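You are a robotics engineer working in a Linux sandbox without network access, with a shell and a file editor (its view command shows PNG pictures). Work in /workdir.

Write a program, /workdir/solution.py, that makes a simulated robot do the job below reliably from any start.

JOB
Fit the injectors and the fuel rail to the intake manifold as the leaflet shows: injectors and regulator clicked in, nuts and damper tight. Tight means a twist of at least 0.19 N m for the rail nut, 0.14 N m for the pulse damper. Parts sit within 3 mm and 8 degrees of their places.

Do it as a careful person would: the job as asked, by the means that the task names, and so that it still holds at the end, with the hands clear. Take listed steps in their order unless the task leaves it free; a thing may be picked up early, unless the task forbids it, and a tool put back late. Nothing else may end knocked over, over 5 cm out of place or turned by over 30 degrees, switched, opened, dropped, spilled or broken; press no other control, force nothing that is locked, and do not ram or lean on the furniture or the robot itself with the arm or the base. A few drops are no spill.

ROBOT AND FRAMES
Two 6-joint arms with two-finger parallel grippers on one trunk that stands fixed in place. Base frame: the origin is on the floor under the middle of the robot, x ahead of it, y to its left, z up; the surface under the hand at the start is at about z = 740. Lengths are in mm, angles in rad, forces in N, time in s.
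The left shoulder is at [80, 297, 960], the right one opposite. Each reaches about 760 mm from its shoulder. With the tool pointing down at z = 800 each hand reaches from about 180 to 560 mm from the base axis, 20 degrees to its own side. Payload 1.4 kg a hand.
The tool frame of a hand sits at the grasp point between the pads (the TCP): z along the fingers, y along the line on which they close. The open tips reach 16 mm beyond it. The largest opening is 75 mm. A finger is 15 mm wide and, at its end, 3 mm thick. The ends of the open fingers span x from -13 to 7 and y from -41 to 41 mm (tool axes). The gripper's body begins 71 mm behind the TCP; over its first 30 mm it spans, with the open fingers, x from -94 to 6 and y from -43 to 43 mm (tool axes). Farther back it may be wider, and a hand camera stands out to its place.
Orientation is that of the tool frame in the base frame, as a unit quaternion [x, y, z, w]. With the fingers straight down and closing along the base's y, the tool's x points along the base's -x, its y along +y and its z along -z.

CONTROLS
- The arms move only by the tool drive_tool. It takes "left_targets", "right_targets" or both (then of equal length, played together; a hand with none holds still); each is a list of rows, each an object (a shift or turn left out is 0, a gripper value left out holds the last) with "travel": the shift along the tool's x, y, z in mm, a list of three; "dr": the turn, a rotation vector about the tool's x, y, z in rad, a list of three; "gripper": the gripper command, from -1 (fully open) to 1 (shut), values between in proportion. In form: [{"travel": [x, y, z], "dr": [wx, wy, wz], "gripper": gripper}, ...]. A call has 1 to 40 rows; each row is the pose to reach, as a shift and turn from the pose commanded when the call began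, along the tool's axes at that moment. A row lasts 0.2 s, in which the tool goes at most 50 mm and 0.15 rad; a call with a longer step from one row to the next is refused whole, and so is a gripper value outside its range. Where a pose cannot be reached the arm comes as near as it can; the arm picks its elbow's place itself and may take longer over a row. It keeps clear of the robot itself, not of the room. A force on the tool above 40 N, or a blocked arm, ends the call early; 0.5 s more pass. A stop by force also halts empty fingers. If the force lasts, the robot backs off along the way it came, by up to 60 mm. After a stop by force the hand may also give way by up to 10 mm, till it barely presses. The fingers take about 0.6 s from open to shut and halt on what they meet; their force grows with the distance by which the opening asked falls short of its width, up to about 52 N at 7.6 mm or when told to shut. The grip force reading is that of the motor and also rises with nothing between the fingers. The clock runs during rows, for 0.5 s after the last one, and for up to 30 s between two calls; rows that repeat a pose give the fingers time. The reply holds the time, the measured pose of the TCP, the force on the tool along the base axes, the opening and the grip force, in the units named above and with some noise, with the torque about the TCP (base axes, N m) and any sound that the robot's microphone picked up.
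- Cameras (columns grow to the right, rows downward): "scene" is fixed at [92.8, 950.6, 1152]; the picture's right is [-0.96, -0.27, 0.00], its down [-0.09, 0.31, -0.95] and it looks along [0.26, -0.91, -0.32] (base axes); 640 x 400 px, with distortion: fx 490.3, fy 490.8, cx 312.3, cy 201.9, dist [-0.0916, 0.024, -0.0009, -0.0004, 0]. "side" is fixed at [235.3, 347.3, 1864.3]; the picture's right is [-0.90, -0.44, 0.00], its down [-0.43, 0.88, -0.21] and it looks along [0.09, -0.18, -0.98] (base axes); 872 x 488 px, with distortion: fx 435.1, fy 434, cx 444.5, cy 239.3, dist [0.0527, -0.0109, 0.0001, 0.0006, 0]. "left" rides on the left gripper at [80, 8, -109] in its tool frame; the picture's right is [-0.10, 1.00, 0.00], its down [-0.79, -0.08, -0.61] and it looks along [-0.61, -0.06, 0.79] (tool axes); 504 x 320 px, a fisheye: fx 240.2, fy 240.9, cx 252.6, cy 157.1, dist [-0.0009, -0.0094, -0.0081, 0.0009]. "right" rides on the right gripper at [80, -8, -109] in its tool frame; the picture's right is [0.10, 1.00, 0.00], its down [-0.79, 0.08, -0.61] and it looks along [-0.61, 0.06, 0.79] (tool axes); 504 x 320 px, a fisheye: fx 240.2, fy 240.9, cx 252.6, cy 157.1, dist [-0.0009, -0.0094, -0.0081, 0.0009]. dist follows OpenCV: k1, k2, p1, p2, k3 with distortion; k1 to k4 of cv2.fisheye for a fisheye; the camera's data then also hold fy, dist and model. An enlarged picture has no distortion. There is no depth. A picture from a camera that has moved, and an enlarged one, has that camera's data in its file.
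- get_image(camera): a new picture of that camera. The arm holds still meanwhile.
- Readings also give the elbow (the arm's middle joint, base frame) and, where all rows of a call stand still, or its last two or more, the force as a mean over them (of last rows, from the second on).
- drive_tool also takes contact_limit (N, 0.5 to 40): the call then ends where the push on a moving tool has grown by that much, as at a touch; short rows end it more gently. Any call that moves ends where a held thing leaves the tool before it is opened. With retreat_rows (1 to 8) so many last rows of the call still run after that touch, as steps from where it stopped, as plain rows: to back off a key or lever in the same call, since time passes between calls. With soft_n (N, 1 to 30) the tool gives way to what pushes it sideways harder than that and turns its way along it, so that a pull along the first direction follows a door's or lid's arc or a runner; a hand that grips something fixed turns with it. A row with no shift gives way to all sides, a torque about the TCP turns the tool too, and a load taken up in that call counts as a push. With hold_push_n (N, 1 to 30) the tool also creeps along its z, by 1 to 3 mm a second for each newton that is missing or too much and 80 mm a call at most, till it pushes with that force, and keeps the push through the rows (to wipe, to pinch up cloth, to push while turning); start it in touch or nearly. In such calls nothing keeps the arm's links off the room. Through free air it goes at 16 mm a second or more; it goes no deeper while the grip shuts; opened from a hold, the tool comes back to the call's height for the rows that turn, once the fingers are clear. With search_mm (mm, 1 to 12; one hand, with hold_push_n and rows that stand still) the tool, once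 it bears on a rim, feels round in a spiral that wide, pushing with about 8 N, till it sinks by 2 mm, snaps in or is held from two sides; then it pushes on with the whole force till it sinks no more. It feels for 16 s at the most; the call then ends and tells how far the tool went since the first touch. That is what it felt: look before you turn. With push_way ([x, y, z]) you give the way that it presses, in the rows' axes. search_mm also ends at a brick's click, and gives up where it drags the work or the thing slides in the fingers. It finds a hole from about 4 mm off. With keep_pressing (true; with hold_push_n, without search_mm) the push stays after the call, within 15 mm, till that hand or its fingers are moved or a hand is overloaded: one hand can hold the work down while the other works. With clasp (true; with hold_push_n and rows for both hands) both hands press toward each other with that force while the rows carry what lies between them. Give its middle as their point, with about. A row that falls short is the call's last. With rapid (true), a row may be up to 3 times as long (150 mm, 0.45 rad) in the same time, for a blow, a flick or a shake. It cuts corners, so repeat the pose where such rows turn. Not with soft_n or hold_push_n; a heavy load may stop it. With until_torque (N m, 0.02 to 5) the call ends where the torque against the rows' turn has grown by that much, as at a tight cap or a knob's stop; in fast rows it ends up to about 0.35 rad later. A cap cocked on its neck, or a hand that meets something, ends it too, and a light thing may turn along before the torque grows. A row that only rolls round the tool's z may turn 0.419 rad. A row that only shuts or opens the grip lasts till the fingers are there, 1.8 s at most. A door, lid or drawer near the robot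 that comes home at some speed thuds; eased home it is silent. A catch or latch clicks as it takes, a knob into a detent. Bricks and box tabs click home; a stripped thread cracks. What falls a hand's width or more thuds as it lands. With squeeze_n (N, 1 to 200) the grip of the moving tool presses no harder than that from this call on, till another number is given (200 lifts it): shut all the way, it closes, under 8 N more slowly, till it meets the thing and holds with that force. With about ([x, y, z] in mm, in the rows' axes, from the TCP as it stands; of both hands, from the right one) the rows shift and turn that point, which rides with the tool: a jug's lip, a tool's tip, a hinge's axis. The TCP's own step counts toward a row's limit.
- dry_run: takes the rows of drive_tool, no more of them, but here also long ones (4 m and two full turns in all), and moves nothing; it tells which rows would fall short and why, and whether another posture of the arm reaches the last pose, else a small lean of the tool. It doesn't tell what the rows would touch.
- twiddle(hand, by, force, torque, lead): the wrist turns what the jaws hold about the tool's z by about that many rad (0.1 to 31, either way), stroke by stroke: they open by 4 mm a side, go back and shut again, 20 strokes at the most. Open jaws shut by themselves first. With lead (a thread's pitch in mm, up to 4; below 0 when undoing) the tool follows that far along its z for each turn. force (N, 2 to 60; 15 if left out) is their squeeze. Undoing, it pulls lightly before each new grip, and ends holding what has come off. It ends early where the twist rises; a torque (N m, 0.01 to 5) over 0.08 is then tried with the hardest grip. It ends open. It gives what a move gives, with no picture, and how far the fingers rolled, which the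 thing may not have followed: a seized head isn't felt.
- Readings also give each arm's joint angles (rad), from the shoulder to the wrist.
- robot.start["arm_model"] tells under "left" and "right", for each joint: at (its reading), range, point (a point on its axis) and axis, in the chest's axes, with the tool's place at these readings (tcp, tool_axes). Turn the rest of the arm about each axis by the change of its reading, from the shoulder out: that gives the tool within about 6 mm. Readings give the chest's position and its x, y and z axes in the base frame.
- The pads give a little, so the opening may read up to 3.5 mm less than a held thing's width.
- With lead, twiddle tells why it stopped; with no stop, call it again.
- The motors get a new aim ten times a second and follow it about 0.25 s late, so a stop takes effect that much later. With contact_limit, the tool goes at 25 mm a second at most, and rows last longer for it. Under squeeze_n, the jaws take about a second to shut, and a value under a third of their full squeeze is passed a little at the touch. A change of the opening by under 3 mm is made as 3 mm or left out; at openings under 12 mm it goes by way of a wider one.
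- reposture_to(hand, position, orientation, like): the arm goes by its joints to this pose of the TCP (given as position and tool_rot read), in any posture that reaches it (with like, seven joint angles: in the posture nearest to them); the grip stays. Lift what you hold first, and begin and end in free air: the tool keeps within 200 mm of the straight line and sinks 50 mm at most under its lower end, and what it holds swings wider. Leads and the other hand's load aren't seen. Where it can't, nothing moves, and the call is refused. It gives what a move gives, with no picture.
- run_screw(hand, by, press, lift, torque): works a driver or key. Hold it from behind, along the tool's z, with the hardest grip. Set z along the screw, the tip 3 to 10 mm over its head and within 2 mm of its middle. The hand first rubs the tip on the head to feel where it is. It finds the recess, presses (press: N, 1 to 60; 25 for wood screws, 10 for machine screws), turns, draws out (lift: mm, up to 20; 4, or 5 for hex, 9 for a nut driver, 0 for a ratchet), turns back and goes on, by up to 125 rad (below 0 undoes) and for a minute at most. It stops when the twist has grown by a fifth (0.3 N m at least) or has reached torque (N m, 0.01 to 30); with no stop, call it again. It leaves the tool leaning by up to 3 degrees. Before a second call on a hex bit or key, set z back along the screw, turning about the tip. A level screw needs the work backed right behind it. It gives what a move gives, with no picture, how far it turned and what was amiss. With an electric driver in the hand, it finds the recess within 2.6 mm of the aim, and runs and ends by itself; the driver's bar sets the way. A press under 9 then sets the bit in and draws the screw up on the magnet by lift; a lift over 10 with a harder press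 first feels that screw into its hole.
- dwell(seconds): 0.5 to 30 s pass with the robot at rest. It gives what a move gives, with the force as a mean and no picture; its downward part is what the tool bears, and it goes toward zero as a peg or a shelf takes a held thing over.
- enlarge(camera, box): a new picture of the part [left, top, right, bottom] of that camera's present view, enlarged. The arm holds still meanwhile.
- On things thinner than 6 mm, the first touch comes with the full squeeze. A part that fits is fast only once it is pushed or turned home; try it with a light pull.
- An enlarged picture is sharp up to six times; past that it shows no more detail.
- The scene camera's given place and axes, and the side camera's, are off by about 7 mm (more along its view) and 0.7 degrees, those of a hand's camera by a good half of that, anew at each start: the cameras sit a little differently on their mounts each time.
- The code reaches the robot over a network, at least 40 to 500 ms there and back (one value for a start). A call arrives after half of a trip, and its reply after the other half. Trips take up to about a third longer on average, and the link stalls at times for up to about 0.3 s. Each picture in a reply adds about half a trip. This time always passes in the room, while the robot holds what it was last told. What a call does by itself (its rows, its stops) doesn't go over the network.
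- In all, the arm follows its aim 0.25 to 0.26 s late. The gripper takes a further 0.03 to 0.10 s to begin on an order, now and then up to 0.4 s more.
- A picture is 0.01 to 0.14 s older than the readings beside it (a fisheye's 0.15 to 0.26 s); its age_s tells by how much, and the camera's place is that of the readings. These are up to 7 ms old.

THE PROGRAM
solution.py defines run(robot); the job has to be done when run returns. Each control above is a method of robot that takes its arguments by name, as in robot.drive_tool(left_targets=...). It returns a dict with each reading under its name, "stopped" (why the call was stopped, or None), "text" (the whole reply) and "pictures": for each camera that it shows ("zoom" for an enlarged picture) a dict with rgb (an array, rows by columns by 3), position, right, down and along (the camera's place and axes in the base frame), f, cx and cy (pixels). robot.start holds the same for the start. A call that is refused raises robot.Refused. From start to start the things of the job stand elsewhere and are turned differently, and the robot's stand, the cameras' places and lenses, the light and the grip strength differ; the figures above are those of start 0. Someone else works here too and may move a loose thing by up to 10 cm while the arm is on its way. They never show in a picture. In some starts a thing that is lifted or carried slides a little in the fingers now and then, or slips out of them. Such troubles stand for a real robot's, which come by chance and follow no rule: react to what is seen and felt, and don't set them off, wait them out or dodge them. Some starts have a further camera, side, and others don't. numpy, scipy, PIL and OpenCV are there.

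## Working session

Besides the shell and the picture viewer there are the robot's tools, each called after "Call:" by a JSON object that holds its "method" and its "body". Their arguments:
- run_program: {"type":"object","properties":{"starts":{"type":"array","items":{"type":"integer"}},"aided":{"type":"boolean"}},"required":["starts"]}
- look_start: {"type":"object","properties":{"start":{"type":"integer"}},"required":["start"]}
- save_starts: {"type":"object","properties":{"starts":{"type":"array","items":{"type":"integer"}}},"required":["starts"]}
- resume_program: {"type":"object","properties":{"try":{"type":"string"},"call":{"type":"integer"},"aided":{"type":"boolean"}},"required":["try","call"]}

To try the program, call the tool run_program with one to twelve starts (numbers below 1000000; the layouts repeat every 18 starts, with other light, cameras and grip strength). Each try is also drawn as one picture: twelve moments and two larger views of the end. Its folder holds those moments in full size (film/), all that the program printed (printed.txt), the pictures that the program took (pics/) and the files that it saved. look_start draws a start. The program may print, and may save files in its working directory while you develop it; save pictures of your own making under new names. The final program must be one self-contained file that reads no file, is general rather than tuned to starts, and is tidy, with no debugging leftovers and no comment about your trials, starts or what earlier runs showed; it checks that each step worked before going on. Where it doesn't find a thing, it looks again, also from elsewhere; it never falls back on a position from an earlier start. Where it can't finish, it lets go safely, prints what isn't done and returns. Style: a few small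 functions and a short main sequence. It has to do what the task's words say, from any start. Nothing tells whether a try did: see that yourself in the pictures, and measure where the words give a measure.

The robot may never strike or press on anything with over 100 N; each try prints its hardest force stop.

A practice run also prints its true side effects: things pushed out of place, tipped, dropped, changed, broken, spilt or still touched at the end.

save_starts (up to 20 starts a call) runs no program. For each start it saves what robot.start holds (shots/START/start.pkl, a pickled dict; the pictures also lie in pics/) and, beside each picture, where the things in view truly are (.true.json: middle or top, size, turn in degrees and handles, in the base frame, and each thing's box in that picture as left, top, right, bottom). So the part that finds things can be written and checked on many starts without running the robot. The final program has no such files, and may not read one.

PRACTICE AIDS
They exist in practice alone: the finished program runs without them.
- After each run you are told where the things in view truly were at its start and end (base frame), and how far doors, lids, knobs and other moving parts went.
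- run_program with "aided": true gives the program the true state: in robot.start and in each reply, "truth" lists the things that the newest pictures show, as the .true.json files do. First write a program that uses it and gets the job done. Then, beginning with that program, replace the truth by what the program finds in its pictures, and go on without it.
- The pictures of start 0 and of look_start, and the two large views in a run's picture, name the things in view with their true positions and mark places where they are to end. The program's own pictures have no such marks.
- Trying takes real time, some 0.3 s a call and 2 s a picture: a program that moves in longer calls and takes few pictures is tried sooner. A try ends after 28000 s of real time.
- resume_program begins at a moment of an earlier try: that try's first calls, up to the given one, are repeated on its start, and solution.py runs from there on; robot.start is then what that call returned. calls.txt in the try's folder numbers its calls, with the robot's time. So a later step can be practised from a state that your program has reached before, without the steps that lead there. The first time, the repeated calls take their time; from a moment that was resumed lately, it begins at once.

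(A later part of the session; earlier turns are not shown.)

```bash
cd /workdir; cat src/f_sight.py src/g_find.py
```

```text
# ---------------------------------------------------------------- finding things

@functools.lru_cache(maxsize=3)
def edge_maps(view, blur):
    """For each of eight directions, how much more of an edge across it each pixel is than its surroundings."""
    dx, dy = (cv2.Sobel(view.smooth, cv2.CV_32F, *order) / 4 for order in ((1, 0), (0, 1)))
    xx, xy, yy = ((a * b).sum(-1) for a, b in ((dx, dx), (dx, dy), (dy, dy)))
    maps = []
    for a in np.arange(8) * np.pi / 8:
        share = (xx * np.cos(a) ** 2 + xy * np.sin(2 * a) + yy * np.sin(a) ** 2) / (xx + yy + 1e-9)
        edge = (share ** 3 * (xx + yy) / (xx + yy + 0.04)).astype(np.float32)
        maps.append(cv2.GaussianBlur(edge, (0, 0), blur) - cv2.blur(edge, (41, 41)))
    return np.array(maps)


def screens_for(view, but):
    """What may hide a thing in a view, with poses in the camera's frame."""
    back = inverse(view.at)
    others = [(thing.shape, back @ thing.at) for thing in view.arm.things if thing is not but]
    other_hand = view.arm.other
    return view.hand + others + [(shape, back @ other_hand.at) for shape in (fingers(round(other_hand.gap)), HAND_BODY)]


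def edge_scores(view, maps, outline, pixels):
    """How well an outline lies on edges, for many places in the picture of its points."""
    bins = np.round(np.arctan2(outline.normal[:, 1], outline.normal[:, 0]) * 8 / np.pi).astype(int) % 8
    whole = np.clip(pixels.round().astype(int), 0, view.size - 1)
    return (maps[bins, whole[..., 1], whole[..., 0]] * view.inside(pixels)).sum(-1) / (len(bins) + 5)


def sureness(outlines):
    sure = np.concatenate([outline.sure[outline.telling] for outline in outlines])
    return sure.sum() / (len(sure) + 8)


def first_sight(view, manifold, reach):
    """The sureness, pose and doubt of a camera, when both it and the manifold's place are hardly known."""
    def fitted(camera, start=None):
        swings = [difference(camera, turned(camera, axis * 1e-3, manifold.middle)) * 70 for axis in np.eye(3)]
        root = np.transpose([*np.eye(6)[:3] * 12, *swings])
        numbers, doubt, outlines = fit(
            lambda x: [(view, manifold.shape, inverse(nudged(camera, root @ x)) @ manifold.at, view.hand)],
            np.ones(6), [22, 16, 10, 5, 3], start)
        return sureness(outlines), nudged(camera, root @ numbers), root @ doubt @ root.T

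    maps, guesses = edge_maps(view, 2.2), []
    shifts = grid(np.arange(-reach, reach, 4.5), np.arange(-1.4 * reach, 1.4 * reach, 4.5), [0])
    for yaw in np.arange(-0.24, 0.25, 0.04):
        at = manifold.at @ upright([0, 0, 0], yaw)
        outline = Outline(view, manifold.shape, inverse(view.at) @ at, step=14)
        scores = edge_scores(view, maps, outline, view.project(apply(at, outline.points) + shifts[:, None]))
        guesses += [(scores[i], shifted(at, shifts[i])) for i in np.argsort(-scores)[:60]]
    best = max((fitted(manifold.at @ inverse(at) @ view.at) for _, at in apart(guesses, 25)[:8]), key=lambda one: one[0])
    for start in np.r_[np.eye(6)[2:], -np.eye(6)[2:]] * 1.3:
        best = max(best, fitted(best[1], start), key=lambda one: one[0])
    return best


def apart(guesses, gap):
    """The best guesses (score, pose), without those that lie near a better one."""
    kept = []
    for score, at in sorted(guesses, key=lambda guess: -guess[0]):
        if all(norm(at[:3, 3] - other[:3, 3]) + 40 * norm(at[:3, :3] - other[:3, :3]) > gap for _, other in kept):
            kept.append((score, at))
    return kept


def play_of(thing, spread=None):
    """The axes, in a thing's frame, along and about which its pose is in doubt, and by how much."""
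    if not thing.arm:
        return pose(thing.shape.middle), spread or [0.8, 0.8, 0.5, 0.002, 0.025, 0.004]
    tool, spine = inverse(thing.hold), thing.kind.spine[:3, 2]
    axes = frame(apply(tool, PINCH), spine, np.cross(tool[:3, 1], spine))
    return axes, [3, 1, 5, 0.01, 0.05, 0.004] if thing.kind is RAIL else [2, 1, 2, 0.02, 0.06, 0.04]


def measure(views, thing=None, spread=None, good=0.52):
    """Fits the cameras, and a thing, to the manifold and to what is fitted to it, all at once. Tells how well.

    It starts anew from elsewhere, some times, till the fit is good.
    """
    arms, things = list(dict.fromkeys(view.arm for view in views)), views[0].arm.things
    free = [other for other in things if other is thing or other.fitted and other.kind is RAIL]
    shown = [things[0], *free] + [other for other in things if other.fitted and other.kind is INJECTOR and other not in free]
    roots, plays = [arm.root() for arm in arms], [play_of(other, spread if other is thing else None) for other in free]
    screens = {(view, other): screens_for(view, other) for view in views for other in shown}

    def poses(x):
        steps = iter(x.reshape(-1, 6))
        at = {arm: nudged(arm.at @ arm.mount, root @ next(steps)) for arm, root in zip(arms, roots)}
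        for other, (axes, _) in zip(free, plays):
            base = other.seat if other.fitted else other.rest
            base = at[other.arm] @ inverse(other.arm.mount) @ other.hold if other.arm else base
            at[other] = base @ nudged(axes, next(steps)) @ inverse(axes)
        return at

    def placed(x):
        at = poses(x)
        backs = {arm: inverse(at[arm]) for arm in arms}
        return [(view, other.shape, backs[view.arm] @ at.get(other, other.rest), screens[view, other])
                for view in views for other in shown]

    def attempt(spans, start=None):
        numbers, doubt, outlines = fit(placed, spread, spans, start)
        groups = [[o for o in outlines if o.view.arm is arm and o.shape is not (thing and thing.shape)] for arm in arms]
        groups += [outlines[shown.index(thing)::len(shown)]] if thing else []
        return [sureness(group) for group in groups], numbers, doubt

    spread, wide = np.concatenate([np.ones(6 * len(arms))] + [play for _, play in plays]), [9, 5, 2.5, 1.2]
    things_still = np.where(np.arange(len(spread)) < 6 * len(arms), 1, 0.02)
    found = [attempt([1.5, 1.2], fit(placed, spread * things_still, wide[:3])[0]), attempt(wide)]
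    for count, start in enumerate([*np.random.default_rng(0).normal(0, spread, (8, len(spread))), None]):
        sure, numbers, doubt = max(found, key=lambda one: min(one[0]) + one[0][-1])
        if start is None or min(sure) > 0.52 and sure[-1] > good:
            break
        found.append(attempt(wide[1:], numbers + start * (things_still < 1)) if count % 2 else attempt(wide, start))
    if min(sure) > 0.38:
        at = poses(numbers)
        for i, (arm, root) in enumerate(zip(arms, roots)):
            arm.learn(at[arm], root @ doubt[6 * i:6 * i + 6, 6 * i:6 * i + 6] @ root.T * (1 if sure[i] > 0.5 else 100))
        for other in free:
            other.rest, other.hold = at[other], inverse(other.arm.at) @ at[other] if other.arm else None
        for view in views:
            view.at = at[view.arm]
    return min(sure)


def twist_of(views, thing):
    """By how much a thing is turned about its axis from its known pose, going by the part that sticks out of it."""
    stub, yaws = Shape(thing.shape[-1]), np.sinh(np.linspace(-1.86, 1.86, 131))
    scores = -0.12 * np.minimum(np.abs(yaws), 1.3)
    for view in (view for view in views if view.model != "fisheye"):
        local, maps = inverse(view.at) @ thing.at, edge_maps(view, 1.5)
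        screens = screens_for(view, thing) + [(Shape(*thing.shape[:-1]), local)]
        outlines = [Outline(view, stub, local @ upright(0 * Z, yaw), screens, 1.5) for yaw in yaws]
        scores += [edge_scores(view, maps, outline, outline.origin) for outline in outlines]
    return yaws[scores.argmax()]


def pictures(arm, points, size):
    """A whole picture, and enlarged ones of those points that the camera can see."""
    arm.rest()
    whole = arm.picture()
    return [whole] + [arm.picture(point, size) for point in np.array(points)[in_sight(whole, points)]]


def fit_mount(arm):
    """Learns from the fingers' outlines how the camera sits on the hand."""
    views = []
    for gap in (22, 75):
        arm.jaws(gap)
        arm.rest()
        views.append((arm.picture(apply(arm.at, [-8, 0, 0]), 125), fingers(round(arm.gap, 1))))
    mount = arm.mount
    numbers, _, outlines = fit(lambda x: [(view, shape, inverse(nudged(mount, x)), [], 1.0) for view, shape in views],
                               [3] * 3 + [0.005] * 3, [8, 4, 1.8, 1])
    if sureness(outlines) > 0.4:
        arm.mount = nudged(mount, numbers)


# ---------------------------------------------------------------- finding loose things

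# Each colour's ranges of hue, saturation and brightness, measured from the manifold's grey.
COLOURS = {"green": (135, 161, 0.33, 9, -9, 9), "red": (-8, 20, 0.4, 9, -9, 9), "orange": (25, 44, 0.48, 9, -9, 9),
           "wood": (43, 72, 0.2, 0.75, -9, 9), "gold": (63, 110, 0.5, 1.3, -9, 9), "yellow": (70, 95, 1.1, 9, -9, 9),
           "black": (-180, 180, 0, 0.35, -9, -0.9), "dark": (-180, 180, 0, 0.35, -9, -0.55),
           "white": (-180, 180, 0, 0.15, 0.05, 9)}
BASES = (MANIFOLD, SEAL_BOARD, FITTINGS_BOARD, RAIL_REST)


def open_pixels(view):
    """Which pixels the hand does not cover."""
    mask, (shape, local) = np.ones(view.rgb.shape[:2], np.float32), view.hand[0]
    for solid in shape:
        cv2.fillConvexPoly(mask, cv2.convexHull(view.pixels(apply(local, solid.corners)).astype(np.int32)), 0)
    return mask


@functools.lru_cache(maxsize=8)
def coloured(view, colour):
    r, g, b = np.moveaxis(view.smooth - view.arm.grey, -1, 0)
    values = np.degrees(np.arctan2(g - b, r - g)), np.hypot(g - b, r - g), (r + g + b) / 3
    ranges = np.reshape(COLOURS[colour], (3, 2))
    return open_pixels(view) * np.all([(v >= low) & (v <= high) for v, (low, high) in zip(values, ranges)], axis=0)


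def in_sight(view, points):
    pixels = view.project(points)
    return view.inside(pixels, 2) & (sample(open_pixels(view), pixels[None])[0] > 0.5)


def first_hit(things, starts, rays):
    """Where rays that run downward meet the table or what stands on it as a base."""
    heights = np.arange(TABLE + 75, TABLE - 0.5, -1.0)
    points = starts[..., None, :] + rays[..., None, :] * ((heights - starts[..., 2:]) / rays[..., 2:])[..., None]
    hit = points[..., 2] <= TABLE
    for thing in things:
        if thing.kind in BASES:
            hit |= (thing.shape.distance(apply(inverse(thing.at), points.reshape(-1, 3)), 1) <= 0).reshape(hit.shape)
    return points[np.arange(len(points)), hit.argmax(-1)]


def ground(things, points):
    return first_hit(things, np.reshape(points, (-1, 3)), -Z)[:, 2]


def crowds(view, mask, size):
    """The rays through the densest parts of a mask, for patches of some mm, and where they meet the ground."""
    eye, middle = view.at[:3, 3], view.rays(view.size * [0.5, 0.2 if view.model == "fisheye" else 0.5])[0]
    size = view.focal[0] * size * max(-middle[2], 0.3) / (eye[2] - TABLE)
    share = cv2.GaussianBlur(mask, (0, 0), size)
    tops = (share == ndimage.maximum_filter(share, int(3 * size) + 3)) & (share > 0.08)
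    pixels = np.argwhere(tops)[np.argsort(-share[tops])][:80, ::-1]
    rays = view.rays(np.vstack([view.centre, pixels]))[1:]
    rays = rays[view.inside(pixels, 2) & (rays[:, 2] < -0.3)]
    return rays, first_hit(view.arm.things, eye, rays)


def lies_within(things, places, corners):
    local = apply(inverse(things[0].at), places)[:, :2]
    return ((local > corners[0]) & (local < corners[1])).all(1)


def spots(view, kind, count=6):
    """The likeliest places of a thing of this kind, by its colour, that no known thing explains."""
    rays, hits = crowds(view, coloured(view, kind.colour), min(kind.paint.std(0).max() * 0.7, 30))
    places = hits + rays * apply(kind.rests[0], kind.paint)[:, 2].mean() / rays[:, 2:]
    free = lies_within(view.arm.things, places, WORKPLACE)
    for thing in view.arm.things:
        place, hit, eye = (apply(inverse(thing.at), points) for points in (places, hits, view.at[:3, 3]))
        if thing.kind.colour == kind.colour:
            free &= ~thing.shape.hides(hit, eye) & (thing.shape.distance(hit, 10) > 3)
        if thing.kind not in BASES:
            free &= thing.shape.distance(place, 10) > 2
    return places[free][:count]


def bare_pixels(view, level, corners, step):
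    """Which pixels look at a level, between some corners, with nothing known in the way."""
    columns, rows = (np.arange((step - 1) / 2, size, step) for size in view.size)
    points = view.on_level(grid(rows, columns)[:, ::-1], level)
    bare = lies_within(view.arm.things, points, corners)
    bare[bare] = ~unseen(view.arm, points[bare], view.at[:3, 3])
    return cv2.resize(bare.reshape(len(rows), -1).astype(np.float32), view.size) * open_pixels(view)


def blots(view, kind):
    """The places on the bare table where the picture shows edges; a grey thing has no colour to tell it by."""
    bare = cv2.erode(bare_pixels(view, TABLE + 1, INNER_TABLE, 4), np.ones((13, 13)))
    rays, hits = crowds(view, bare * (norm(np.array(np.gradient(view.smooth.mean(-1))), axis=0) > 0.05), 0.4 * kind.shape.reach)
    return (hits + rays * kind.shape.middle[2] / rays[:, 2:])[:3]


def grain_of(kind):
    return float(np.clip(kind.shape.reach / 24, 0.9, 6))


def scan(view, kind, place, rests, yaws=(-np.pi, np.pi)):
    """Guesses (score, pose) of how a thing of the kind rests with its coloured part near a place."""
    grain, scale = grain_of(kind), view.focal[0] / norm(place - view.at[:3, 3])
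    edges = edge_maps(view, round(max(grain * scale * 0.8, 1) * 2) / 2)
    colour = cv2.GaussianBlur(coloured(view, kind.colour), (0, 0), max(grain * scale * 0.5, 0.7))
    shifts, painted = grid(*[np.arange(-10, 11) * grain] * 2), []
    level = np.median(ground(view.arm.things, place + grid([-4, 0, 4], [-4, 0, 4], [0])))
    if view.model != "fisheye":
        bare = bare_pixels(view, level + 10, WORKPLACE, 12)
        edges, colour = edges * bare, colour * bare + 0.6 * (1 - bare)

    def pixels(points):
        here = view.project(points)
        return here + np.tensordot(shifts, [view.project(points + axis) - here for axis in (X, Y)], 1)

    for rest in rests:
        twins = max(1, sum(rest[2, :3] @ twin[:3, :3] @ rest[2, :3] > 0.999 for twin in kind.twins))
        step = 2.5 * grain / kind.shape.reach if twins < 12 else 7
        for yaw in np.arange(yaws[0], min(yaws[1], yaws[0] + 2 * np.pi / twins), step):
            at = upright(Z * level, yaw) @ rest
            at = shifted(at, (place - apply(at, kind.paint).mean(0)) * [1, 1, 0])
            painted.append((sample(colour, pixels(apply(at, kind.paint))).mean(1), at))
    enough, guesses = 0.7 * max(shares.max() for shares, _ in painted), []
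    for shares, at in painted:
        if shares.max() >= enough:
            outline = Outline(view, kind.shape, inverse(view.at) @ at, step=2.2 * grain)
            scores = edge_scores(view, edges, outline, pixels(apply(at, outline.points))) + 0.15 * shares
            guesses.append((scores.max(), shifted(at, np.r_[shifts[scores.argmax()], 0])))
    return apart(guesses, 8 * grain)


def refine(views, thing, spread, spans, axes=None, play=1.5):
    """Fits a thing's pose, which is in doubt by a spread along and about some axes. Returns its quality and pose.

    Pictures taken from elsewhere than the first may each be off by some play.
    """
    shape, at, middle = thing.shape, thing.at, thing.middle
    axes = pose(middle) if axes is None else axes
    screens = [screens_for(view, thing) for view in views]
    apart_from_first = [norm(view.at[:3, 3] - views[0].at[:3, 3]) > 5 for view in views]

    def moved(x):
        return nudged(axes, x[:6]) @ inverse(axes) @ at

    def placed(x):
        offsets = iter(x[6:].reshape(-1, 3))
        return [(view, shape, inverse(view.at) @ shifted(moved(x), next(offsets) if off else 0), hiding)
                for view, off, hiding in zip(views, apart_from_first, screens)]

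    numbers, _, outlines = fit(placed, np.r_[spread, [play] * 3 * sum(apart_from_first)], spans)
    return sureness(outlines) * min(1, 0.5 + tint(views, thing, moved(numbers))), moved(numbers)


def tint(views, thing, at):
    """The share of a thing's coloured part that shows its colour."""
    points, shares = apply(at, thing.kind.paint), []
    for view in views:
        seen, others = in_sight(view, points), [(other.shape, other.at) for other in view.arm.things if other is not thing]
        for shape, place in others + [(shape, at) for shape in thing.kind.unpainted]:
            seen &= ~shape.hides(*[apply(inverse(place), p) for p in (points, view.at[:3, 3])])
        shares += list(sample(coloured(view, thing.kind.colour), view.project(points)[None])[0][seen])
    return sum(shares) / (len(shares) + 3)


def identify(views, kind, guesses, known=(0, None)):
    """The best quality and pose that a thing of the kind has, of some guesses and one that is known."""
    grain, slack = grain_of(kind), 0.25 if kind in (INJECTOR, REGULATOR) else 0.06 if kind is RAIL else 0.012
    spread, found = [3 * grain, 3 * grain, 2 + 20 * slack, slack, slack, 0.2], [known]
    for _, at in guesses:
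        points = apply(at, kind.skin)
        best = sorted(views, key=lambda view: -in_sight(view, points).mean() / norm(view.at[:3, 3] - at[:3, 3]))[:4]
        found.append(refine(best, Thing(kind, at), spread, [3 * grain, 1.8 * grain, 0.7 * grain]))
    return max(found, key=lambda pair: pair[0])


def find_large(views, kind):
    """The best quality and pose of a large thing, from whole pictures."""
    seeds = [(view, place) for view in views for place in spots(view, kind, 2)]
    ring = kind.shape.reach * 0.8 * spun(12)[:, :3, 0]
    seeds.sort(key=lambda seed: seed[0].rays(seed[0].project(seed[1]))[0, 2] - in_sight(seed[0], seed[1] + ring).mean())
    chosen = []
    for view, place in seeds:
        if sum(norm(place - other) < 100 for _, other in chosen) < 2:
            chosen.append((view, place))
    guesses = [guess for view, place in chosen[:6] for guess in scan(view, kind, place, kind.rests)[:2]]
    if kind is not RAIL:
        return identify(views, kind, guesses)
    best = identify(views, kind, guesses + [(0, shifted(views[0].arm.things[0].at, Z * (RAIL_SEAT + 5)))])
    for _ in range(2 if best[0] else 0):
        best = identify(views, kind, [(0, best[1] @ other_way) for other_way in BAR_TURNS], best)
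    return best


def find_leaflet(views, manifold):
    places = apply(manifold.at, grid([280, 380], [-180, -60, 60, 180], [140]))
    best = sorted(views, key=lambda view: -in_sight(view, places - [70, 0, 130]).sum())[:2]
    guesses = [guess for view in best for place in places for guess in scan(view, LEAFLET, place, LEAFLET.rests, (-0.5, 0.5))]
    return identify(views, LEAFLET, apart(guesses, 40)[:6])
```

```bash
cd /workdir; cat src/h_survey.py src/m_main.py
```

```text
# ---------------------------------------------------------------- the bench and what is on it

SEEN = 0.5
LARGE = {SEAL_BOARD: 0.4, FITTINGS_BOARD: 0.4, RAIL: 0.45, RAIL_REST: 0.5, LEAFLET: 0.4}
PARTS = {SEAL: 4, INJECTOR: 4, SPACER: 2, NUT: 2, REGULATOR: 1, DAMPER: 1, RAIL: 1, DRIVER: 1}
PINS = {SEAL: (SEAL_BOARD, [(-85, 48), (-61, 16), (-85, -16), (-61, -48)]),
        SPACER: (FITTINGS_BOARD, [(-75, 45.5), (-75, -4.5)]), NUT: (FITTINGS_BOARD, [(-15, 45.5), (-15, -4.5)]),
        DAMPER: (FITTINGS_BOARD, [(-45, -47)]), DRIVER: (FITTINGS_BOARD, [(69.5, -42)])}
LEANING = {INJECTOR: [lying(10 + 35 * abs(slope) - 40 * slope, slope, roll)
                      for slope in (-0.7, -0.35, 0, 0.35, 0.7) for roll in np.arange(8) * np.pi / 4],
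           REGULATOR: [lying(20 - 20 * slope, slope, roll) for slope in (-0.8, 0.3) for roll in np.arange(8) * np.pi / 4]}


class Bench:
    """The two arms and the things that are known."""

    def __init__(self, robot):
        self.manifold = Thing(MANIFOLD, pose([480, -10, TABLE]))
        self.things, self.lost, self.last_seen, self.views = [self.manifold], [], {}, []
        self.arms = [Arm(robot, side, self.things) for side in ("left", "right")]
        self.arms[0].other, self.arms[1].other = self.arms[::-1]

    def all(self, kind):
        return [thing for thing in self.things if thing.kind is kind]

    def nearest_arms(self, point):
        return sorted(self.arms, key=lambda arm: norm(arm.shoulder[:3, 3] - point))


@contextlib.contextmanager
def keeping_high(arm):
    """Keeps the arm over the height of whatever may lie on the table."""
    unknown = Thing(Kind("unknown", Box([200, -600, 0], [900, 900, 140])), pose(Z * TABLE))
    arm.things.append(unknown)
    try:
        yield unknown
    finally:
        arm.things.remove(unknown)


def view_from_above(arm, point, distance, slope, tried=()):
    with keeping_high(arm) as unknown:
        return go_and_see(arm, point, distance, slope, tried, unknown)


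def recall(views):
    """Sets an arm's readings back to those at which it took some pictures."""
    arm = views[0].arm
    arm.wander = np.zeros(6)
    arm.set_read(views[0].given @ inverse(arm.given_mount))
    for view in views:
        view.at = arm.at @ arm.mount
    return views


def learn_anew(manifold, anchor, seed, looks):
    """Learns an arm's errors from the manifold: from a seed look, then from all. Tells how many disagree.

    The anchor arm says where the manifold stands; the other one learns where it is itself.
    """
    arm, view = seed[0].arm, seed[0]
    arm.unlearn()
    _, camera, doubt = first_sight(recall(seed)[0], manifold, 150 if anchor else 70)
    off = (apply(view.at @ inverse(camera), manifold.middle) - manifold.middle) * [anchor, anchor, 0]
    manifold.rest = shifted(manifold.rest, off)
    arm.doubt[:2, :2] += np.eye(2) * (30 if anchor else 10) ** 2
    arm.learn(shifted(camera, off), 9 * doubt)
    return sum(measure(recall(views), good=0.65) < 0.5 or norm(arm.wander[:3]) > 6 for views in looks)


def look_round(arm, manifold, anchor, out, across, tilt):
    """Finds the manifold and looks at it from some more sides. Returns the whole pictures if they agree."""
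    with keeping_high(arm):
        move(arm, pose([out, across * arm.sign, 1040], turn(-Z * 0.35 * arm.sign) @ DOWN @ turn(-Y * tilt)))
    looks = [pictures(arm, [manifold.middle], 400)]
    if learn_anew(manifold, anchor, looks[0], looks):
        return []
    point = apply(manifold.at, [20, 60 * arm.sign, 40])
    for slope in (0.8, 1.3, 0.6):
        if view_from_above(arm, point, 300, slope, [views[0].at[:3, 3] for views in looks]):
            looks.append(pictures(arm, [point], 260))
    agree = len(looks) > 2 and any(learn_anew(manifold, anchor, seed, looks) <= odd for odd in (0, 1) for seed in looks)
    return [views[0] for views in looks] if agree else []


def calibrate(arm, manifold, anchor):
    """Learns the arm's errors and its camera's grey from the manifold. Returns the pictures."""
    for start in ((370, 110, 0.15), (400, 180, 0.3), (330, 60, 0.1), (420, 80, 0.2), (350, 150, 0.25)):
        if views := look_round(arm, manifold, anchor, *start):
            break
    else:
        raise Trouble("the manifold is not to be seen")
    casting = apply(manifold.at, np.r_[grid([-10, 10], range(-150, 150, 10), [37]), grid([100, 112], range(-150, 140, 10), [66])])
    arm.grey = np.median(np.vstack([sample(view.smooth, view.project(casting)[None])[0][in_sight(view, casting)]
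                                    for view in views]), 0)
    if anchor:
        off = np.r_[-arm.error[:2], 0]
        arm.error[:2], manifold.rest = 0, shifted(manifold.rest, off)
        arm.set_read(arm.read)
        for view in views:
            view.at = shifted(view.at, off)
    return views


def sweep(arm, slope=1.3):
    """Wide pictures of the arm's half of the table."""
    views = []
    for x, y in ((340, 120), (340, 380), (540, 430), (720, 400), (620, 200)):
        if view_from_above(arm, np.array([x, y * arm.sign, TABLE + 10]), 350, slope):
            arm.rest()
            views.append(arm.picture())
    return views


def get_bearings(bench):
    """Calibrates the arms that have not been yet, and keeps their wide pictures of the table."""
    for arm in bench.arms:
        with keeping_high(arm):
            park(arm)
    for arm in bench.arms:
        if all(view.arm is not arm for view in bench.views):
            fit_mount(arm)
            bench.views += calibrate(arm, bench.manifold, not bench.views) + sweep(arm)
            with keeping_high(arm):
                park(arm)


def survey(bench):
    """Finds the large things, then the small ones."""
    for kind in LARGE:
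        if not bench.all(kind):
            search(bench, kind, bench.views)
    if not bench.all(RAIL_REST):
        bench.things += [Thing(RAIL_REST, upright([*rail.at[:2, 3], TABLE], yaw_of(rail.at)))
                         for rail in bench.all(RAIL) if 8 < rail.at[2, 3] - TABLE < 30 and rail.at[2, 2] > 0.9]
    for kind in (DRIVER, SPACER, NUT, DAMPER, REGULATOR, SEAL, INJECTOR):
        if len(bench.all(kind)) < PARTS[kind]:
            search(bench, kind, bench.views, on_pins(bench, kind))
    for kind, count in PARTS.items():
        if len(bench.all(kind)) < count:
            with contextlib.suppress(Trouble):
                look_for(bench, kind)


def on_pins(bench, kind):
    """The places on the boards that are meant for things of the kind."""
    board_kind, pins = PINS.get(kind, (None, []))
    return [apply(board.at, [way * x, way * y, BOARD_TOP + kind.paint[:, 2].mean()]) for board in bench.all(board_kind)
            for way in np.sign(board.at[0, 0]) * np.array([1, -1]) for x, y in pins]


def likely_places(kind, views):
    """Where there are signs of a thing of the kind, first where there are in most pictures."""
    for signs in (blots, spots) if kind is DAMPER else (spots, blots):
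        seen = np.vstack([np.zeros((0, 3))] + [signs(view, kind) for view in views])
        for _ in range(7):
            if len(seen):
                near = norm(seen[:, None] - seen, axis=-1) < 25
                crowd = near[near.sum(1).argmax()]
                yield np.median(seen[crowd], 0)
                seen = seen[~crowd]


def grounded(bench, kind, at):
    """A thing that has been seen at a pose, raised a little if that has it sunk into the ground."""
    points = apply(at, kind.skin)
    return Thing(kind, shifted(at, Z * np.clip(ground(bench.things, points).min() - points[:, 2].min(), 0, 5)))


def credible(bench, thing, quality):
    """Whether a find is a further thing. It takes more in the manifold's shadows, and where finds have come to nothing."""
    def nearby(others, gap):
        return sum(other.kind is thing.kind and norm(other.middle - thing.middle) < gap for other in others)

    shaded = thing.kind in (SPACER, DAMPER) and MANIFOLD.shape.distance(apply(inverse(bench.manifold.at), [thing.middle])) < 25
    return not nearby(bench.things, 10) and (quality > SEEN + 0.14 or not shaded and nearby(bench.lost, 15) < 2)


def search(bench, kind, views, places=()):
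    """Finds things of the kind at some places or where wide pictures hint at them. Tells whether all are known."""
    if kind in LARGE:
        quality, at = find_leaflet(views, bench.manifold) if kind is LEAFLET else find_large(views, kind)
        bench.things += [grounded(bench, kind, at)] if quality > LARGE[kind] else []
        return bool(bench.all(kind))
    for place in itertools.chain(places, likely_places(kind, views)):
        if all(thing.shape.distance(apply(inverse(thing.at), [place]))[0] > 6 for thing in bench.all(kind)):
            quality, at = inspect(bench, kind, place)
            if quality > SEEN and credible(bench, Thing(kind, at), quality):
                bench.things.append(grounded(bench, kind, at))
        if len(bench.all(kind)) >= PARTS[kind]:
            return True
    return False


def look_for(bench, kind, near=None):
    """Looks for missing things of a kind: round a place, then all over the table, each time from other sides."""
    tried, views = [], []
    for slope in (1.3, 1.0, 0.8) if near is not None else ():
        place = np.r_[near[:2], ground(bench.things, near) + 12]
        for arm in bench.nearest_arms(near):
            park(arm.other)
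            if view_from_above(arm, place, 300, slope, tried):
                views = pictures(arm, [place], 300) + (views if kind is RAIL else [])
                hints = [] if tried or near[2] > place[2] + 20 else [place]
                if (tried or kind is not RAIL) and search(bench, kind, views, hints):
                    return
                tried.append(views[0].at[:3, 3])
                break
    for slope, arm in itertools.product((1.0, 1.45, 0.7), bench.arms):
        park(arm.other)
        if search(bench, kind, sweep(arm, slope), on_pins(bench, kind)):
            return
    bench.lost.clear()
    raise Trouble(f"no further {kind.name} is to be found", 3)


def close_view(bench, place, size, tried):
    """An enlarged picture of a place, from where an arm is if that will do, else from a new side."""
    around = place + grid([-15, 15], [-15, 15], [5])
    for arm in bench.nearest_arms(place):
        camera = arm.at @ arm.mount
        local = apply(inverse(camera), around)
        near = norm(local, axis=1).max() < 280 and (unit(local)[:, 2] > 0.85).all()
        if tried or not near or fingers(round(arm.gap)).hides(apply(arm.mount, local), arm.mount[:3, 3]).any():
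            park(arm.other)
            if not go_and_see(arm, place, 200, 1.15, tried):
                continue
            arm.rest()
        return arm.picture(place, size)


def recognise(views, kind, place, before):
    """The best quality and pose of a thing of the kind near a place, given the best one so far."""
    best = identify(views, kind, scan(views[0], kind, place, kind.rests)[:3] + ([before] if before[0] else []))
    for spot in spots(views[0], kind, 3):
        if best[0] < SEEN and 6 < norm(spot - place) < 45:
            best = identify(views, kind, scan(views[0], kind, spot, kind.rests)[:2], best)
    if kind in LEANING and len(views) > 1 and 0.25 < best[0] < 0.56:
        heading = np.arctan2(best[1][1, 2], best[1][0, 2])
        for yaw in (heading, heading + np.pi):
            guesses = scan(views[0], kind, apply(best[1], kind.paint).mean(0), LEANING[kind], (yaw - 0.45, yaw + 0.45))
            best = identify(views, kind, guesses[:3], best)
    return best


def inspect(bench, kind, place):
    """The best quality and pose of a thing of the kind at a place. What can lean is seen from two sides."""
    views, best = [], (0, None)
    while len(views) < 3:
        view = close_view(bench, place, 2 * kind.shape.reach + 60, [view.at[:3, 3] for view in views])
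        if view is None:
            break
        views.insert(0, view)
        best = recognise(views, kind, place, best)
        if best[0] < 0.25 or best[0] > SEEN and (kind not in LEANING or len(views) > 1):
            break
        place = apply(best[1], kind.paint).mean(0)
    return best


def laying_poses(bench, arm):
    """The tool's poses that have its load just over a free part of the table, and how far that is from lying at rest."""
    thing, (yaw, tilt) = arm.load, grid(np.arange(12) * np.pi / 6, np.arange(-0.6, 1, 0.15)).T
    hands = pose(rot=turns(Z, yaw) @ DOWN @ turns(-Y, tilt))
    skin, rises = apply(hands @ thing.hold, thing.kind.skin), (hands[:, None] @ thing.hold @ thing.kind.twins)[..., 2, 2]
    hands[:, :3, 3] = Z * 12 - np.c_[skin.mean(1)[:, :2], skin[..., 2].min(1)]
    leans = np.abs(np.arcsin(np.clip(rises, -1, 1)) - np.arcsin(thing.kind.rests[0][2, 2])).min(1)
    places = apply(bench.manifold.at, grid(range(-160, 100, 35), range(-420, 421, 35), [0]))
    places = places[clearance(places[:, None] + 12 * Z, 0.0, obstacles(arm, other=False), floor=-np.inf) > 20]
    return (pose(places)[:, None] @ hands).reshape(-1, 4, 4), np.tile(leans, len(places))


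def put_away(bench, arm):
    """Lays what the hand holds on a free part of the table."""
    thing, (tools, leans) = arm.load, laying_poses(bench, arm)
    cost = effort(arm, thing, tools, round(arm.gap), LIFT) + np.abs(tools[:, 1, 3]) / 400 + 8 * leans
    skin = apply(tools[cost < NEVER] @ thing.hold, thing.kind.skin)
    room = clearance(skin, 0.0, obstacles(arm, other=False), 70, -np.inf)
    cost[cost < NEVER] += np.where(room > 3, 60 / np.maximum(room, 3), NEVER)
    if cost.min() == NEVER:
        raise Trouble(f"there is no room to lay the {thing.kind.name} down")
    park(arm.other)
    move(arm, tools[cost.argmin()])
    arm.push(3, 6)
    ease_off(arm)
    let_go(arm, arm.gap)


def recover(bench, trouble):
    """Frees the hands after a trouble. A thing that is lost is forgotten, but for where it was seen last."""
    lost = trouble.thing if isinstance(trouble, Lost) else None
    for arm in sorted(bench.arms, key=lambda arm: bool(arm.load)):
        arm.rest()
        if arm.load and arm.gap < 3:
            lost, arm.load.rest, arm.load.arm, arm.load = arm.load, arm.load.at, None, None
        if norm(arm.at[:3, 3] - home(arm)[:3, 3]) > 30:
            arm.mishaps.append(arm.at)
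            with contextlib.suppress(Trouble):
                lift(arm) if arm.load and arm.load.arm is arm else let_go(arm, arm.gap - SLACK * (not arm.shut))
    for arm in bench.arms * 2:
        with contextlib.suppress(Trouble):
            park(arm)
    if lost and lost.arm:
        put_away(bench, lost.arm)
    if lost in bench.things and not lost.fitted and not lost.caught:
        bench.things.remove(lost)
        bench.lost += [lost] if lost.hold is None else []
        bench.last_seen[lost.kind] = lost.middle


def steps_left(bench):
    note_pops(bench)
    return [step for step in STEPS if sum(thing.fitted for thing in bench.all(step.kind)) < len(step.seats)]


def fit_next(bench):
    """Fits the next part, once the hands are free for it and all such parts are known."""
    for step in steps_left(bench)[:1]:
        for arm in bench.arms:
            if arm.load and arm.load.kind is not step.kind:
                put_away(bench, arm)
        missing = step.kind in bench.last_seen or all(thing.fitted for thing in bench.all(step.kind))
        if missing and not any(arm.load for arm in bench.arms):
            look_for(bench, step.kind, bench.last_seen.pop(step.kind, None))
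        fit_part(bench, step)


def persist(bench, action):
    """Does an action, and tries it again after a trouble till there have been too many of them."""
    troubles = []
    while sum(trouble.weight for trouble in troubles) < 10:
        try:
            if troubles:
                recover(bench, troubles[-1])
            return action(bench)
        except Trouble as trouble:
            print(f"Trouble: {trouble}.")
            troubles.append(trouble)
    raise troubles[-1]


def work(bench):
    for _ in range(30):
        persist(bench, fit_next)


def clear_hands(bench):
    for arm in bench.arms:
        with contextlib.suppress(Trouble, arm.robot.Refused):
            if arm.load:
                put_away(bench, arm)
            park(arm)


def run(robot):
    bench = Bench(robot)
    try:
        persist(bench, get_bearings)
        persist(bench, survey)
        work(bench)
    except (Trouble, robot.Refused) as trouble:
        print(f"Stopped: {trouble}.")
    clear_hands(bench)
    left = ", ".join(step.kind.name for step in steps_left(bench))
    print(f"Not done: {left}." if left else "All parts are fitted.")
```

```bash
cd /workdir; cat src/i_plan.py src/k_screw.py
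```

```text
# ---------------------------------------------------------------- choosing grips

BACK, SLACK, LIFT = 40.0, 14.0, 30.0
PASSING, SHIFTING, NEVER = 4.0, 100.0, np.inf
WAYS = spun(16)[:, :3, 0]


@functools.lru_cache(maxsize=None)
def hand_shape(width):
    """The hand with its fingers anywhere between gripping a width and standing open round it."""
    return Shape(*fingers(width), *fingers(width + SLACK / 2)[:4], *fingers(width + SLACK), *HAND_BODY)


@functools.lru_cache(maxsize=None)
def grasps(kind, shallow=False):
    """The tool's poses, in a thing's frame, in which the fingers can grip it, and the widths that they grip.

    Shallow grasps come in finer steps, and their fingertips reach only just past the thing's spine.
    """
    tilts = np.arange(-20, 21, 2 - shallow) * 0.15 if kind.sides > 1 or shallow else np.arange(-1, 10) * 0.15
    sides, tools, widths = spun(48 if shallow and kind.sides > 4 else kind.sides), [], []
    for (height, width), side, tilt in itertools.product(kind.stations, sides, tilts):
        out = shallow * np.sign(tilt) * (5.5 * abs(np.sin(tilt)) + 6 * abs(np.cos(tilt)) - 3.5)
        tool = kind.spine @ side @ pose([-out, 0, height], DOWN @ turn(-Y * tilt)) @ pose(-PINCH)
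        if hand_shape(width).distance(apply(inverse(tool), kind.skin), 1).min() > -0.4:
            tools.append(tool)
            widths.append(width)
    return np.array(tools), np.array(widths, float)


def strain(arm, *stages):
    """What it costs the arm to take the tool through some poses, or through many alternatives."""
    ease = np.min([arm.leeway(arm.angles(tools)) for tools in stages], 0)
    return np.where(ease > 0.05, 0.12 / np.maximum(ease, 0.05), NEVER) + arm.shyness(stages[0])


def effort(arm, thing, tools, widths, lift):
    """What it costs to grip or let go of a resting thing, for each of many poses of the tool."""
    stages = [tools, tools @ pose(-Z * BACK), shifted(tools, Z * lift)]
    cost, widths = strain(arm, *stages), np.broadcast_to(widths, tools.shape[:-2])
    solids, room = obstacles(arm, thing, False), np.full(cost.shape, 25.0)
    for width in np.unique(widths):
        for stage, gap in zip([tools] + stages, np.round([width, width + SLACK, width + SLACK, width])):
            live = (cost < NEVER) & (widths == width) & (room > -1)
            if live.any():
                room[live] = np.minimum(room[live], room_for(arm, arm.angles(stage[live]), gap, solids))
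    lean = np.arccos(np.clip(-tools[..., 2, 2], -1, 1))
    return np.where(room > -1, cost + 5 / (np.maximum(room, -1) + 2) + lean ** 2, NEVER)


def picking(arm, thing, tools, widths):
    """The effort of taking up a thing; more where another one might get between the fingers with it."""
    cost = effort(arm, thing, tools, widths, LIFT)
    others = [(other.shape, other.at) for other in arm.things if other is not thing and other.kind not in BASES]
    room = clearance(apply(tools[cost < NEVER], hand_points(0)[0]), 0.0, others, floor=-np.inf)
    cost[cost < NEVER] += 2 * np.clip(10 - room, 0, 8)
    return cost


@functools.lru_cache(maxsize=None)
def meeting_poses():
    """Poses in the air between the arms, in which a thing's middle may change hands."""
    chance = np.random.default_rng(0)
    return pose(chance.uniform([300, -70, 930], [480, 70, 1080], (1200, 3)), Rotation.random(1200, chance).as_matrix())


def meeting_strain(arm, tools):
    """The strain of an arm that meets the other one; it keeps high, to its own side and off the stand."""
    rear = apply(tools, [[-43, 0, -195], [90, 0, -120], [-126, 0, -205 - BACK]])
    fine = (rear[..., :2, 2].min(-1) > TABLE + 200) & (rear[..., 0, 1] * arm.sign > 40)
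    fine[fine] = STAND.distance(rear[fine, 2], 40) >= 40
    cost = np.full(fine.shape, NEVER)
    cost[fine] = strain(arm, tools[fine], tools[fine] @ pose(-Z * BACK))
    return cost


def handovers(arm, kind, grasp, width):
    """For each grasp of the other arm, the cost of taking over a thing that is held so, and the thing's pose."""
    tools, widths = grasps(kind)
    places = meeting_poses() @ pose(-kind.shape.middle)
    giving = meeting_strain(arm, places @ grasp)
    best = np.argsort(giving)[:150]
    costs = giving[best, None] + meeting_strain(arm.other, places[best, None] @ tools)
    cost = costs.min(0) + PASSING
    for taken in np.unique(widths):
        live = (cost < NEVER) & (widths == taken)
        for gap in (taken, taken + SLACK):
            hand, needs = hand_points(gap)
            if live.any():
                room = clearance(apply(tools[live], hand), needs, [(hand_shape(width), grasp)], floor=-np.inf)
                cost[live] += np.where(room > 2, 4 / np.maximum(room, 2), NEVER)
            live &= cost < NEVER
    return cost, places[best[costs.argmin(0)]]


def free_spots(bench, thing):
    """Places before the manifold, or on it, where a small thing can stand for the other arm to take."""
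    points = apply(bench.manifold.at, grid(range(-150, 1, 15), range(-176, 177, 22), [400]))
    ring = (thing.shape.high[0] + 3) * spun(8)[:, :3, 0]
    levels = ground(bench.things, points[:, None] + ring).reshape(len(points), -1)
    points[:, 2] = levels.max(1)
    others = [(other.shape, other.at) for other in bench.things if other is not thing]
    room = clearance(points[:, None] + grid([0], [0], [30, 60]), 0.0, others, 30)
    cost = np.abs(points[:, 1]) / 50 + points[:, 0] / 100 - room / 4
    return pose([points[i] for i in np.argsort(cost) if np.ptp(levels[i]) < 1 and room[i] > 20][:6])


class Plan:
    """The cheapest ways to bring a thing to one of some seats: at once, or by way of the other hand.

    A thing that is to be screwed on needs a grip that can turn it by a sweep.
    """

    def __init__(self, bench, thing, seats, lift, sweep=0.0):
        self.bench, self.thing, self.kind, self.lift, self.sweep = bench, thing, thing.kind, lift, sweep
        self.seats = (seats[:, None] @ (spun(24) if len(self.kind.twins) == 6 else self.kind.twins)).reshape(-1, 4, 4)
        self.tools, self.widths = grasps(self.kind)
        self.finish = {arm: self.finishing(arm, self.tools, self.widths).min(0) for arm in bench.arms}
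        self.value = dict(self.finish)
        for arm in bench.arms:
            for i in np.argsort(self.finish[arm])[:3]:
                if self.kind.sides > 1 and self.finish[arm][i] < NEVER:
                    further = self.finish[arm][i] + handovers(arm, self.kind, self.tools[i], self.widths[i])[0]
                    self.value[arm.other] = np.minimum(self.value[arm.other], further)

    def finishing(self, arm, tools, widths):
        """For each seat and grasp, the cost of fitting the thing. A soft wrist pushes best from straight over it."""
        costs = [effort(arm, self.thing, (self.seats @ upright(0 * Z, -a))[:, None] @ tools, widths, self.lift)
                 for a in np.unique([0, self.sweep])]
        wrists = apply(self.seats[:, None] @ tools, [-TCP - 35 * Z])[..., 0, :] - self.seats[:, None, :3, 3]
        return np.max(costs, 0) + (np.arccos(unit(wrists)[..., 2]) / 0.36) ** 3

    def stands(self):
        """Poses in which the thing can be set down, and the cost of going on from there."""
        stands = (free_spots(self.bench, self.thing)[:, None] @ self.kind.twins)
        tools = stands[:, :, None] @ self.tools
        return stands, np.min([effort(arm, self.thing, tools, self.widths, LIFT) + self.finish[arm]
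                               for arm in self.bench.arms], (0, 2, 3))

    def passing(self, arm, grasp, width):
        """The cheapest way to a new grip: its cost, the thing's pose, and the other arm's grasp if it takes over."""
        if self.kind.sides > 1:
            cost, places = handovers(arm, self.kind, grasp, width)
            i = (cost + self.value[arm.other]).argmin()
            return cost[i] + self.value[arm.other][i], places[i], i
        stands, onward = self.stands
        cost = effort(arm, self.thing, stands @ grasp, width, LIFT) + onward[:, None] + PASSING
        return cost.min(), stands.reshape(-1, 4, 4)[cost.argmin()], None

    def pick(self, thing, shallow=False):
        """The cheapest way to take up a thing, if only to shift it: its cost, the arm, the grasp and its width."""
        (tools, widths), options, best = grasps(self.kind, shallow), [], (NEVER, None, None, None)
        for arm in self.bench.arms:
            cost = picking(arm, thing, thing.at @ self.kind.twins[:, None] @ tools, widths) + 10 * shallow
            options += [(cost[twin, i], SHIFTING if shallow else min(self.finish[arm][i], SHIFTING), arm, twin, i)
                        for i, twin in enumerate(cost.argmin(0)) if cost[twin, i] < NEVER]
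        least = PASSING + min(value.min() for value in self.value.values())
        options.sort(key=lambda option: option[0] + min(option[1], least))
        for count, (cost, onward, arm, twin, i) in enumerate(options):
            if least < min(onward, best[0] - cost) and count < (12 if best[0] < SHIFTING else 40):
                onward = min(onward, self.passing(arm, tools[i], widths[i])[0])
            if cost + onward < best[0]:
                best = cost + onward, arm, self.kind.twins[twin] @ tools[i], widths[i]
        return best if options or shallow else self.pick(thing, True)


def contacts(thing):
    """The ways to shift a thing, each with points behind it from which to push, and how far it is from there."""
    points, gaps = apply(thing.at, thing.kind.skin), np.arange(0, 100, 2.0)
    for way, share in itertools.product(WAYS, (0.3, 0.6)):
        start = thing.middle + way * (((points - thing.middle) @ way).min() - 11)
        start[2] = points[:, 2].min() + share * np.ptp(points[:, 2])
        yield way, start, gaps[np.argmax(thing.shape.distance(apply(inverse(thing.at), start + np.outer(gaps, way))) < 4)]


def raking_poses(arm, thing):
    """Poses over a thing, or leaning out beyond it, in which the arm can hold another one of its kind."""
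    (tools, widths), leans = grasps(thing.kind), np.array([[0], [0.25], [0.45], [0.7]])
    out = unit((thing.middle - arm.shoulder[:3, 3]) * [1, 1, 0])
    poses = pose(thing.middle + 30 * Z + 60 * leans[..., None] * out, turns(np.cross(out, Z), leans)) @ spun(8)
    return poses[effort(arm, thing, poses[:, :, None] @ tools, widths, 20).min(-1) < NEVER]


def poking_poses(arm, point):
    """Poses in which the end of the shut fingers, or the foot of what they hold, reaches down to a point."""
    yaw, tilt, roll = grid(np.arange(-0.9, 1, 0.18), np.arange(0, 1.3, 0.1), np.arange(-2, 2.1, 0.2)).T
    rots = turns(Z, yaw + np.arctan2(*(point - arm.shoulder[:3, 3])[1::-1])) @ DOWN @ turns(-Y, tilt) @ turns(Z, roll)
    corners = apply(pose(rot=rots), [arm.load.hold[:3, 3]] if arm.load else grid([-5, 7], [-2.9, 2.9], [15.5]))
    lower = corners[..., 2] < corners[..., 2].min(1, keepdims=True) + 3
    return pose(point - (corners * lower[..., None]).sum(1) / lower.sum(1, keepdims=True), rots)


def tightness(arm, tools, cost, but):
    """What it costs to have the shut hand in those of many poses whose cost so far is finite."""
    room, gap = np.full(len(tools), -np.inf), arm.gap * bool(arm.load)
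    if (live := cost < NEVER).any():
        room[live] = room_for(arm, arm.angles(tools[live]), gap, obstacles(arm, but, False), arm.load)
    return np.maximum(cost, np.where(room > -1, 30 / (np.maximum(room, -1) + 2), NEVER) + strain(arm, tools))


def outlook(arm, thing, shift):
    """The cost of gripping a thing after a shift; high where that only makes it freer or nearer, none where it is blocked."""
    (tools, widths), skin, solids = grasps(thing.kind), apply(thing.at, thing.kind.skin), obstacles(arm, thing, False)
    before, after = clearance(np.array([skin, skin + shift]), 0.0, solids, 0, -np.inf)
    if after < before - 0.7 or not lies_within(arm.things, skin + shift - 12 * X, WORKPLACE).all():
        return None
    before, after = clearance(thing.middle + 25 * Z + np.array([[0 * Z], [shift]]), 0.0, solids, 60, -np.inf)
    gain = shift @ unit(arm.shoulder[:3, 3] - thing.middle) + after - before
    gripping = effort(arm, thing, shifted(thing.at, shift) @ thing.kind.twins[:, None] @ tools, widths, LIFT).min()
    return min(gripping, 80 - gain / 3 if gain > 15 else NEVER)


def best_shove(arm, thing):
    """The cheapest shove to where a thing can be gripped: its cost, the tool's pose at the start, and its shift.

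    What pushes must not lean forward over the thing, or it rides up on it.
    """
    best, stick = (NEVER, None, None), arm.load.hold[:3, 2] if arm.load else -Z
    for way, start, gap in contacts(thing):
        hands, outlooks = poking_poses(arm, start), [NEVER] * 2
        cost = tightness(arm, shifted(hands, Z * LIFT), tightness(arm, hands, strain(arm, hands), None), None)
        lean = np.abs(hands[:, :3, 0] @ way) + 30 * np.maximum(hands[:, :3, :3] @ stick @ way, 0) ** 3
        order = np.argsort(cost + lean)[:100]
        hands, cost, lean = hands[order], cost[order], lean[order]
        for length in range(12, 170, 12):
            cost = tightness(arm, shifted(hands, way * length), cost, thing)
            if cost.min() >= best[0] or (after := outlook(arm, thing, way * max(length - gap, 0))) is None:
                break
            outlooks.append(after)
            total = cost + lean + length / 100 + np.minimum(outlooks[-3:], after + 20).mean()
            if length > gap + 10 and total.min() < best[0]:
                best = total.min(), hands[total.argmin()], way * length
    return best


# ---------------------------------------------------------------- screwing

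LEAD, SIXTH = 1.25 / (2 * np.pi), np.pi / 3
ON_THREAD = [0.3, 0.3, 0.5, 0.02, 0.02, 0.1]


def best_strokes(arm, thing):
    """How well the arm can turn a thing on its thread, in which grasp, and the yaws at which a stroke begins and ends."""
    tools, yaws = grasps(thing.kind)[0], -np.arange(36) * SIXTH / 4
    leans = np.arccos(-tools[:, 2, 2])
    tools = shifted(tools, np.outer(6 * np.sin(leans) + 5.5 * np.cos(leans) - 5.5, Z))
    q = arm.angles(pose(thing.at[:3, 3] - 6 * Z, turns(Z, yaws))[:, None] @ tools)
    ease, best = arm.leeway(q), (-np.inf,)
    ease[ease > 0.07] *= room_for(arm, q[ease > 0.07], arm.gap, obstacles(arm, thing, False)) > -4
    for steps in (12, 8, 4):
        runs = np.lib.stride_tricks.sliding_window_view(ease, steps + 1, axis=0).min(-1)
        merit = np.where(runs > 0.07, np.minimum(runs, 0.25) - leans ** 2 + 0.05 * steps, -np.inf)
        first, grasp = np.unravel_index(merit.argmax(), merit.shape)
        best = max(best, (merit.max(), tools[grasp], yaws[first], yaws[first + steps]), key=lambda way: way[0])
    return best


def swing(arm, thing, grasp, by, pace, sink=0.0, **options):
    """Turns the hand clockwise round a thing's upright axis; tells whether it was stopped."""
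    yaw, shares = yaw_of(arm.at @ inverse(grasp)), np.linspace(0, 1, int(abs(by) / pace) + 2)[1:]
    places = pose(thing.at[:3, 3] - np.outer(shares, Z * sink), turns(Z, yaw - by * shares))
    return arm.drive(arm.angles(places @ grasp), **options)


def tighten(arm, thing, torque, room):
    """Turns on in small steps, by some room at most, till the twist is a torque. Returns the greatest twist."""
    gap, twists = arm.gap, [0]
    while len(twists) < room / 0.03 and max(twists) < torque and arm.gap < gap + 1:
        arm.drive(arm.angles(turned(arm.at, -Z * 0.03, thing.at[:3, 3])[None].repeat(3, 0)))
        twists.append(arm.moment[2])
    return max(twists)


def screw_down(bench, thing, torque):
    """Screws a thing that has caught its thread down, stroke by stroke, till it is tight. Returns the arm."""
    (merit, *stroke), arm = max(((best_strokes(arm, thing), arm) for arm in bench.arms), key=lambda way: way[0][0])
    if merit == -np.inf:
        raise Trouble(f"there is no room to turn the {thing.kind.name}")
    (grasp, first, last), width = stroke, thing.kind.stations[0][1]
    seat, idle, unseen_turn = thing.seat, [0.05], np.inf
    park(arm.other)
    for count in range(60):
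        start = first - (first - yaw_of(thing.at) + 0.1) % SIXTH + 0.1 if thing.kind is NUT else first
        arm.jaws(width + SLACK)
        if count:
            swing(arm, thing, grasp, -2 - wrap(start - yaw_of(arm.at @ inverse(grasp)) - 2), 0.25, rapid=True)
        else:
            move(arm, upright(thing.at[:3, 3], start) @ grasp @ pose(-Z * 20))
        if unseen_turn > 12:
            height = thing.at[2, 3]
            unseen_turn = 0 if measure(pictures(arm, [thing.middle], 70), thing, ON_THREAD) > 0.38 else 10
            thing.rest = upright([*seat[:2, 3], height], start)
        arm.slide(upright(thing.at[:3, 3], start) @ grasp, 0.5)
        arm.jaws(0)
        pace = 0.09 if thing.at[2, 3] - seat[2, 3] < 1.2 else 0.14
        stopped = swing(arm, thing, grasp, start - last, pace, 0.8, until_torque=0.6 * torque)
        left = wrap(yaw_of(arm.at @ inverse(grasp)) - last - 2) + 2
        needed = np.median(idle) + torque + 0.05
        tight = stopped and tighten(arm, thing, needed + 0.09, min(left + 0.1, 0.7)) > needed
        gone, unseen_turn = start - last - left, unseen_turn + start - last - left
        thing.rest = upright([*seat[:2, 3], max(thing.at[2, 3] - LEAD * gone, seat[2, 3])], yaw_of(arm.at @ inverse(grasp)))
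        if tight:
            let_go(arm, width)
            thing.seat = upright(seat[:3, 3], yaw_of(thing.at))
            return arm
        idle += [] if stopped else [arm.moment[2]]
    raise Trouble(f"the {thing.kind.name} does not come tight")
```

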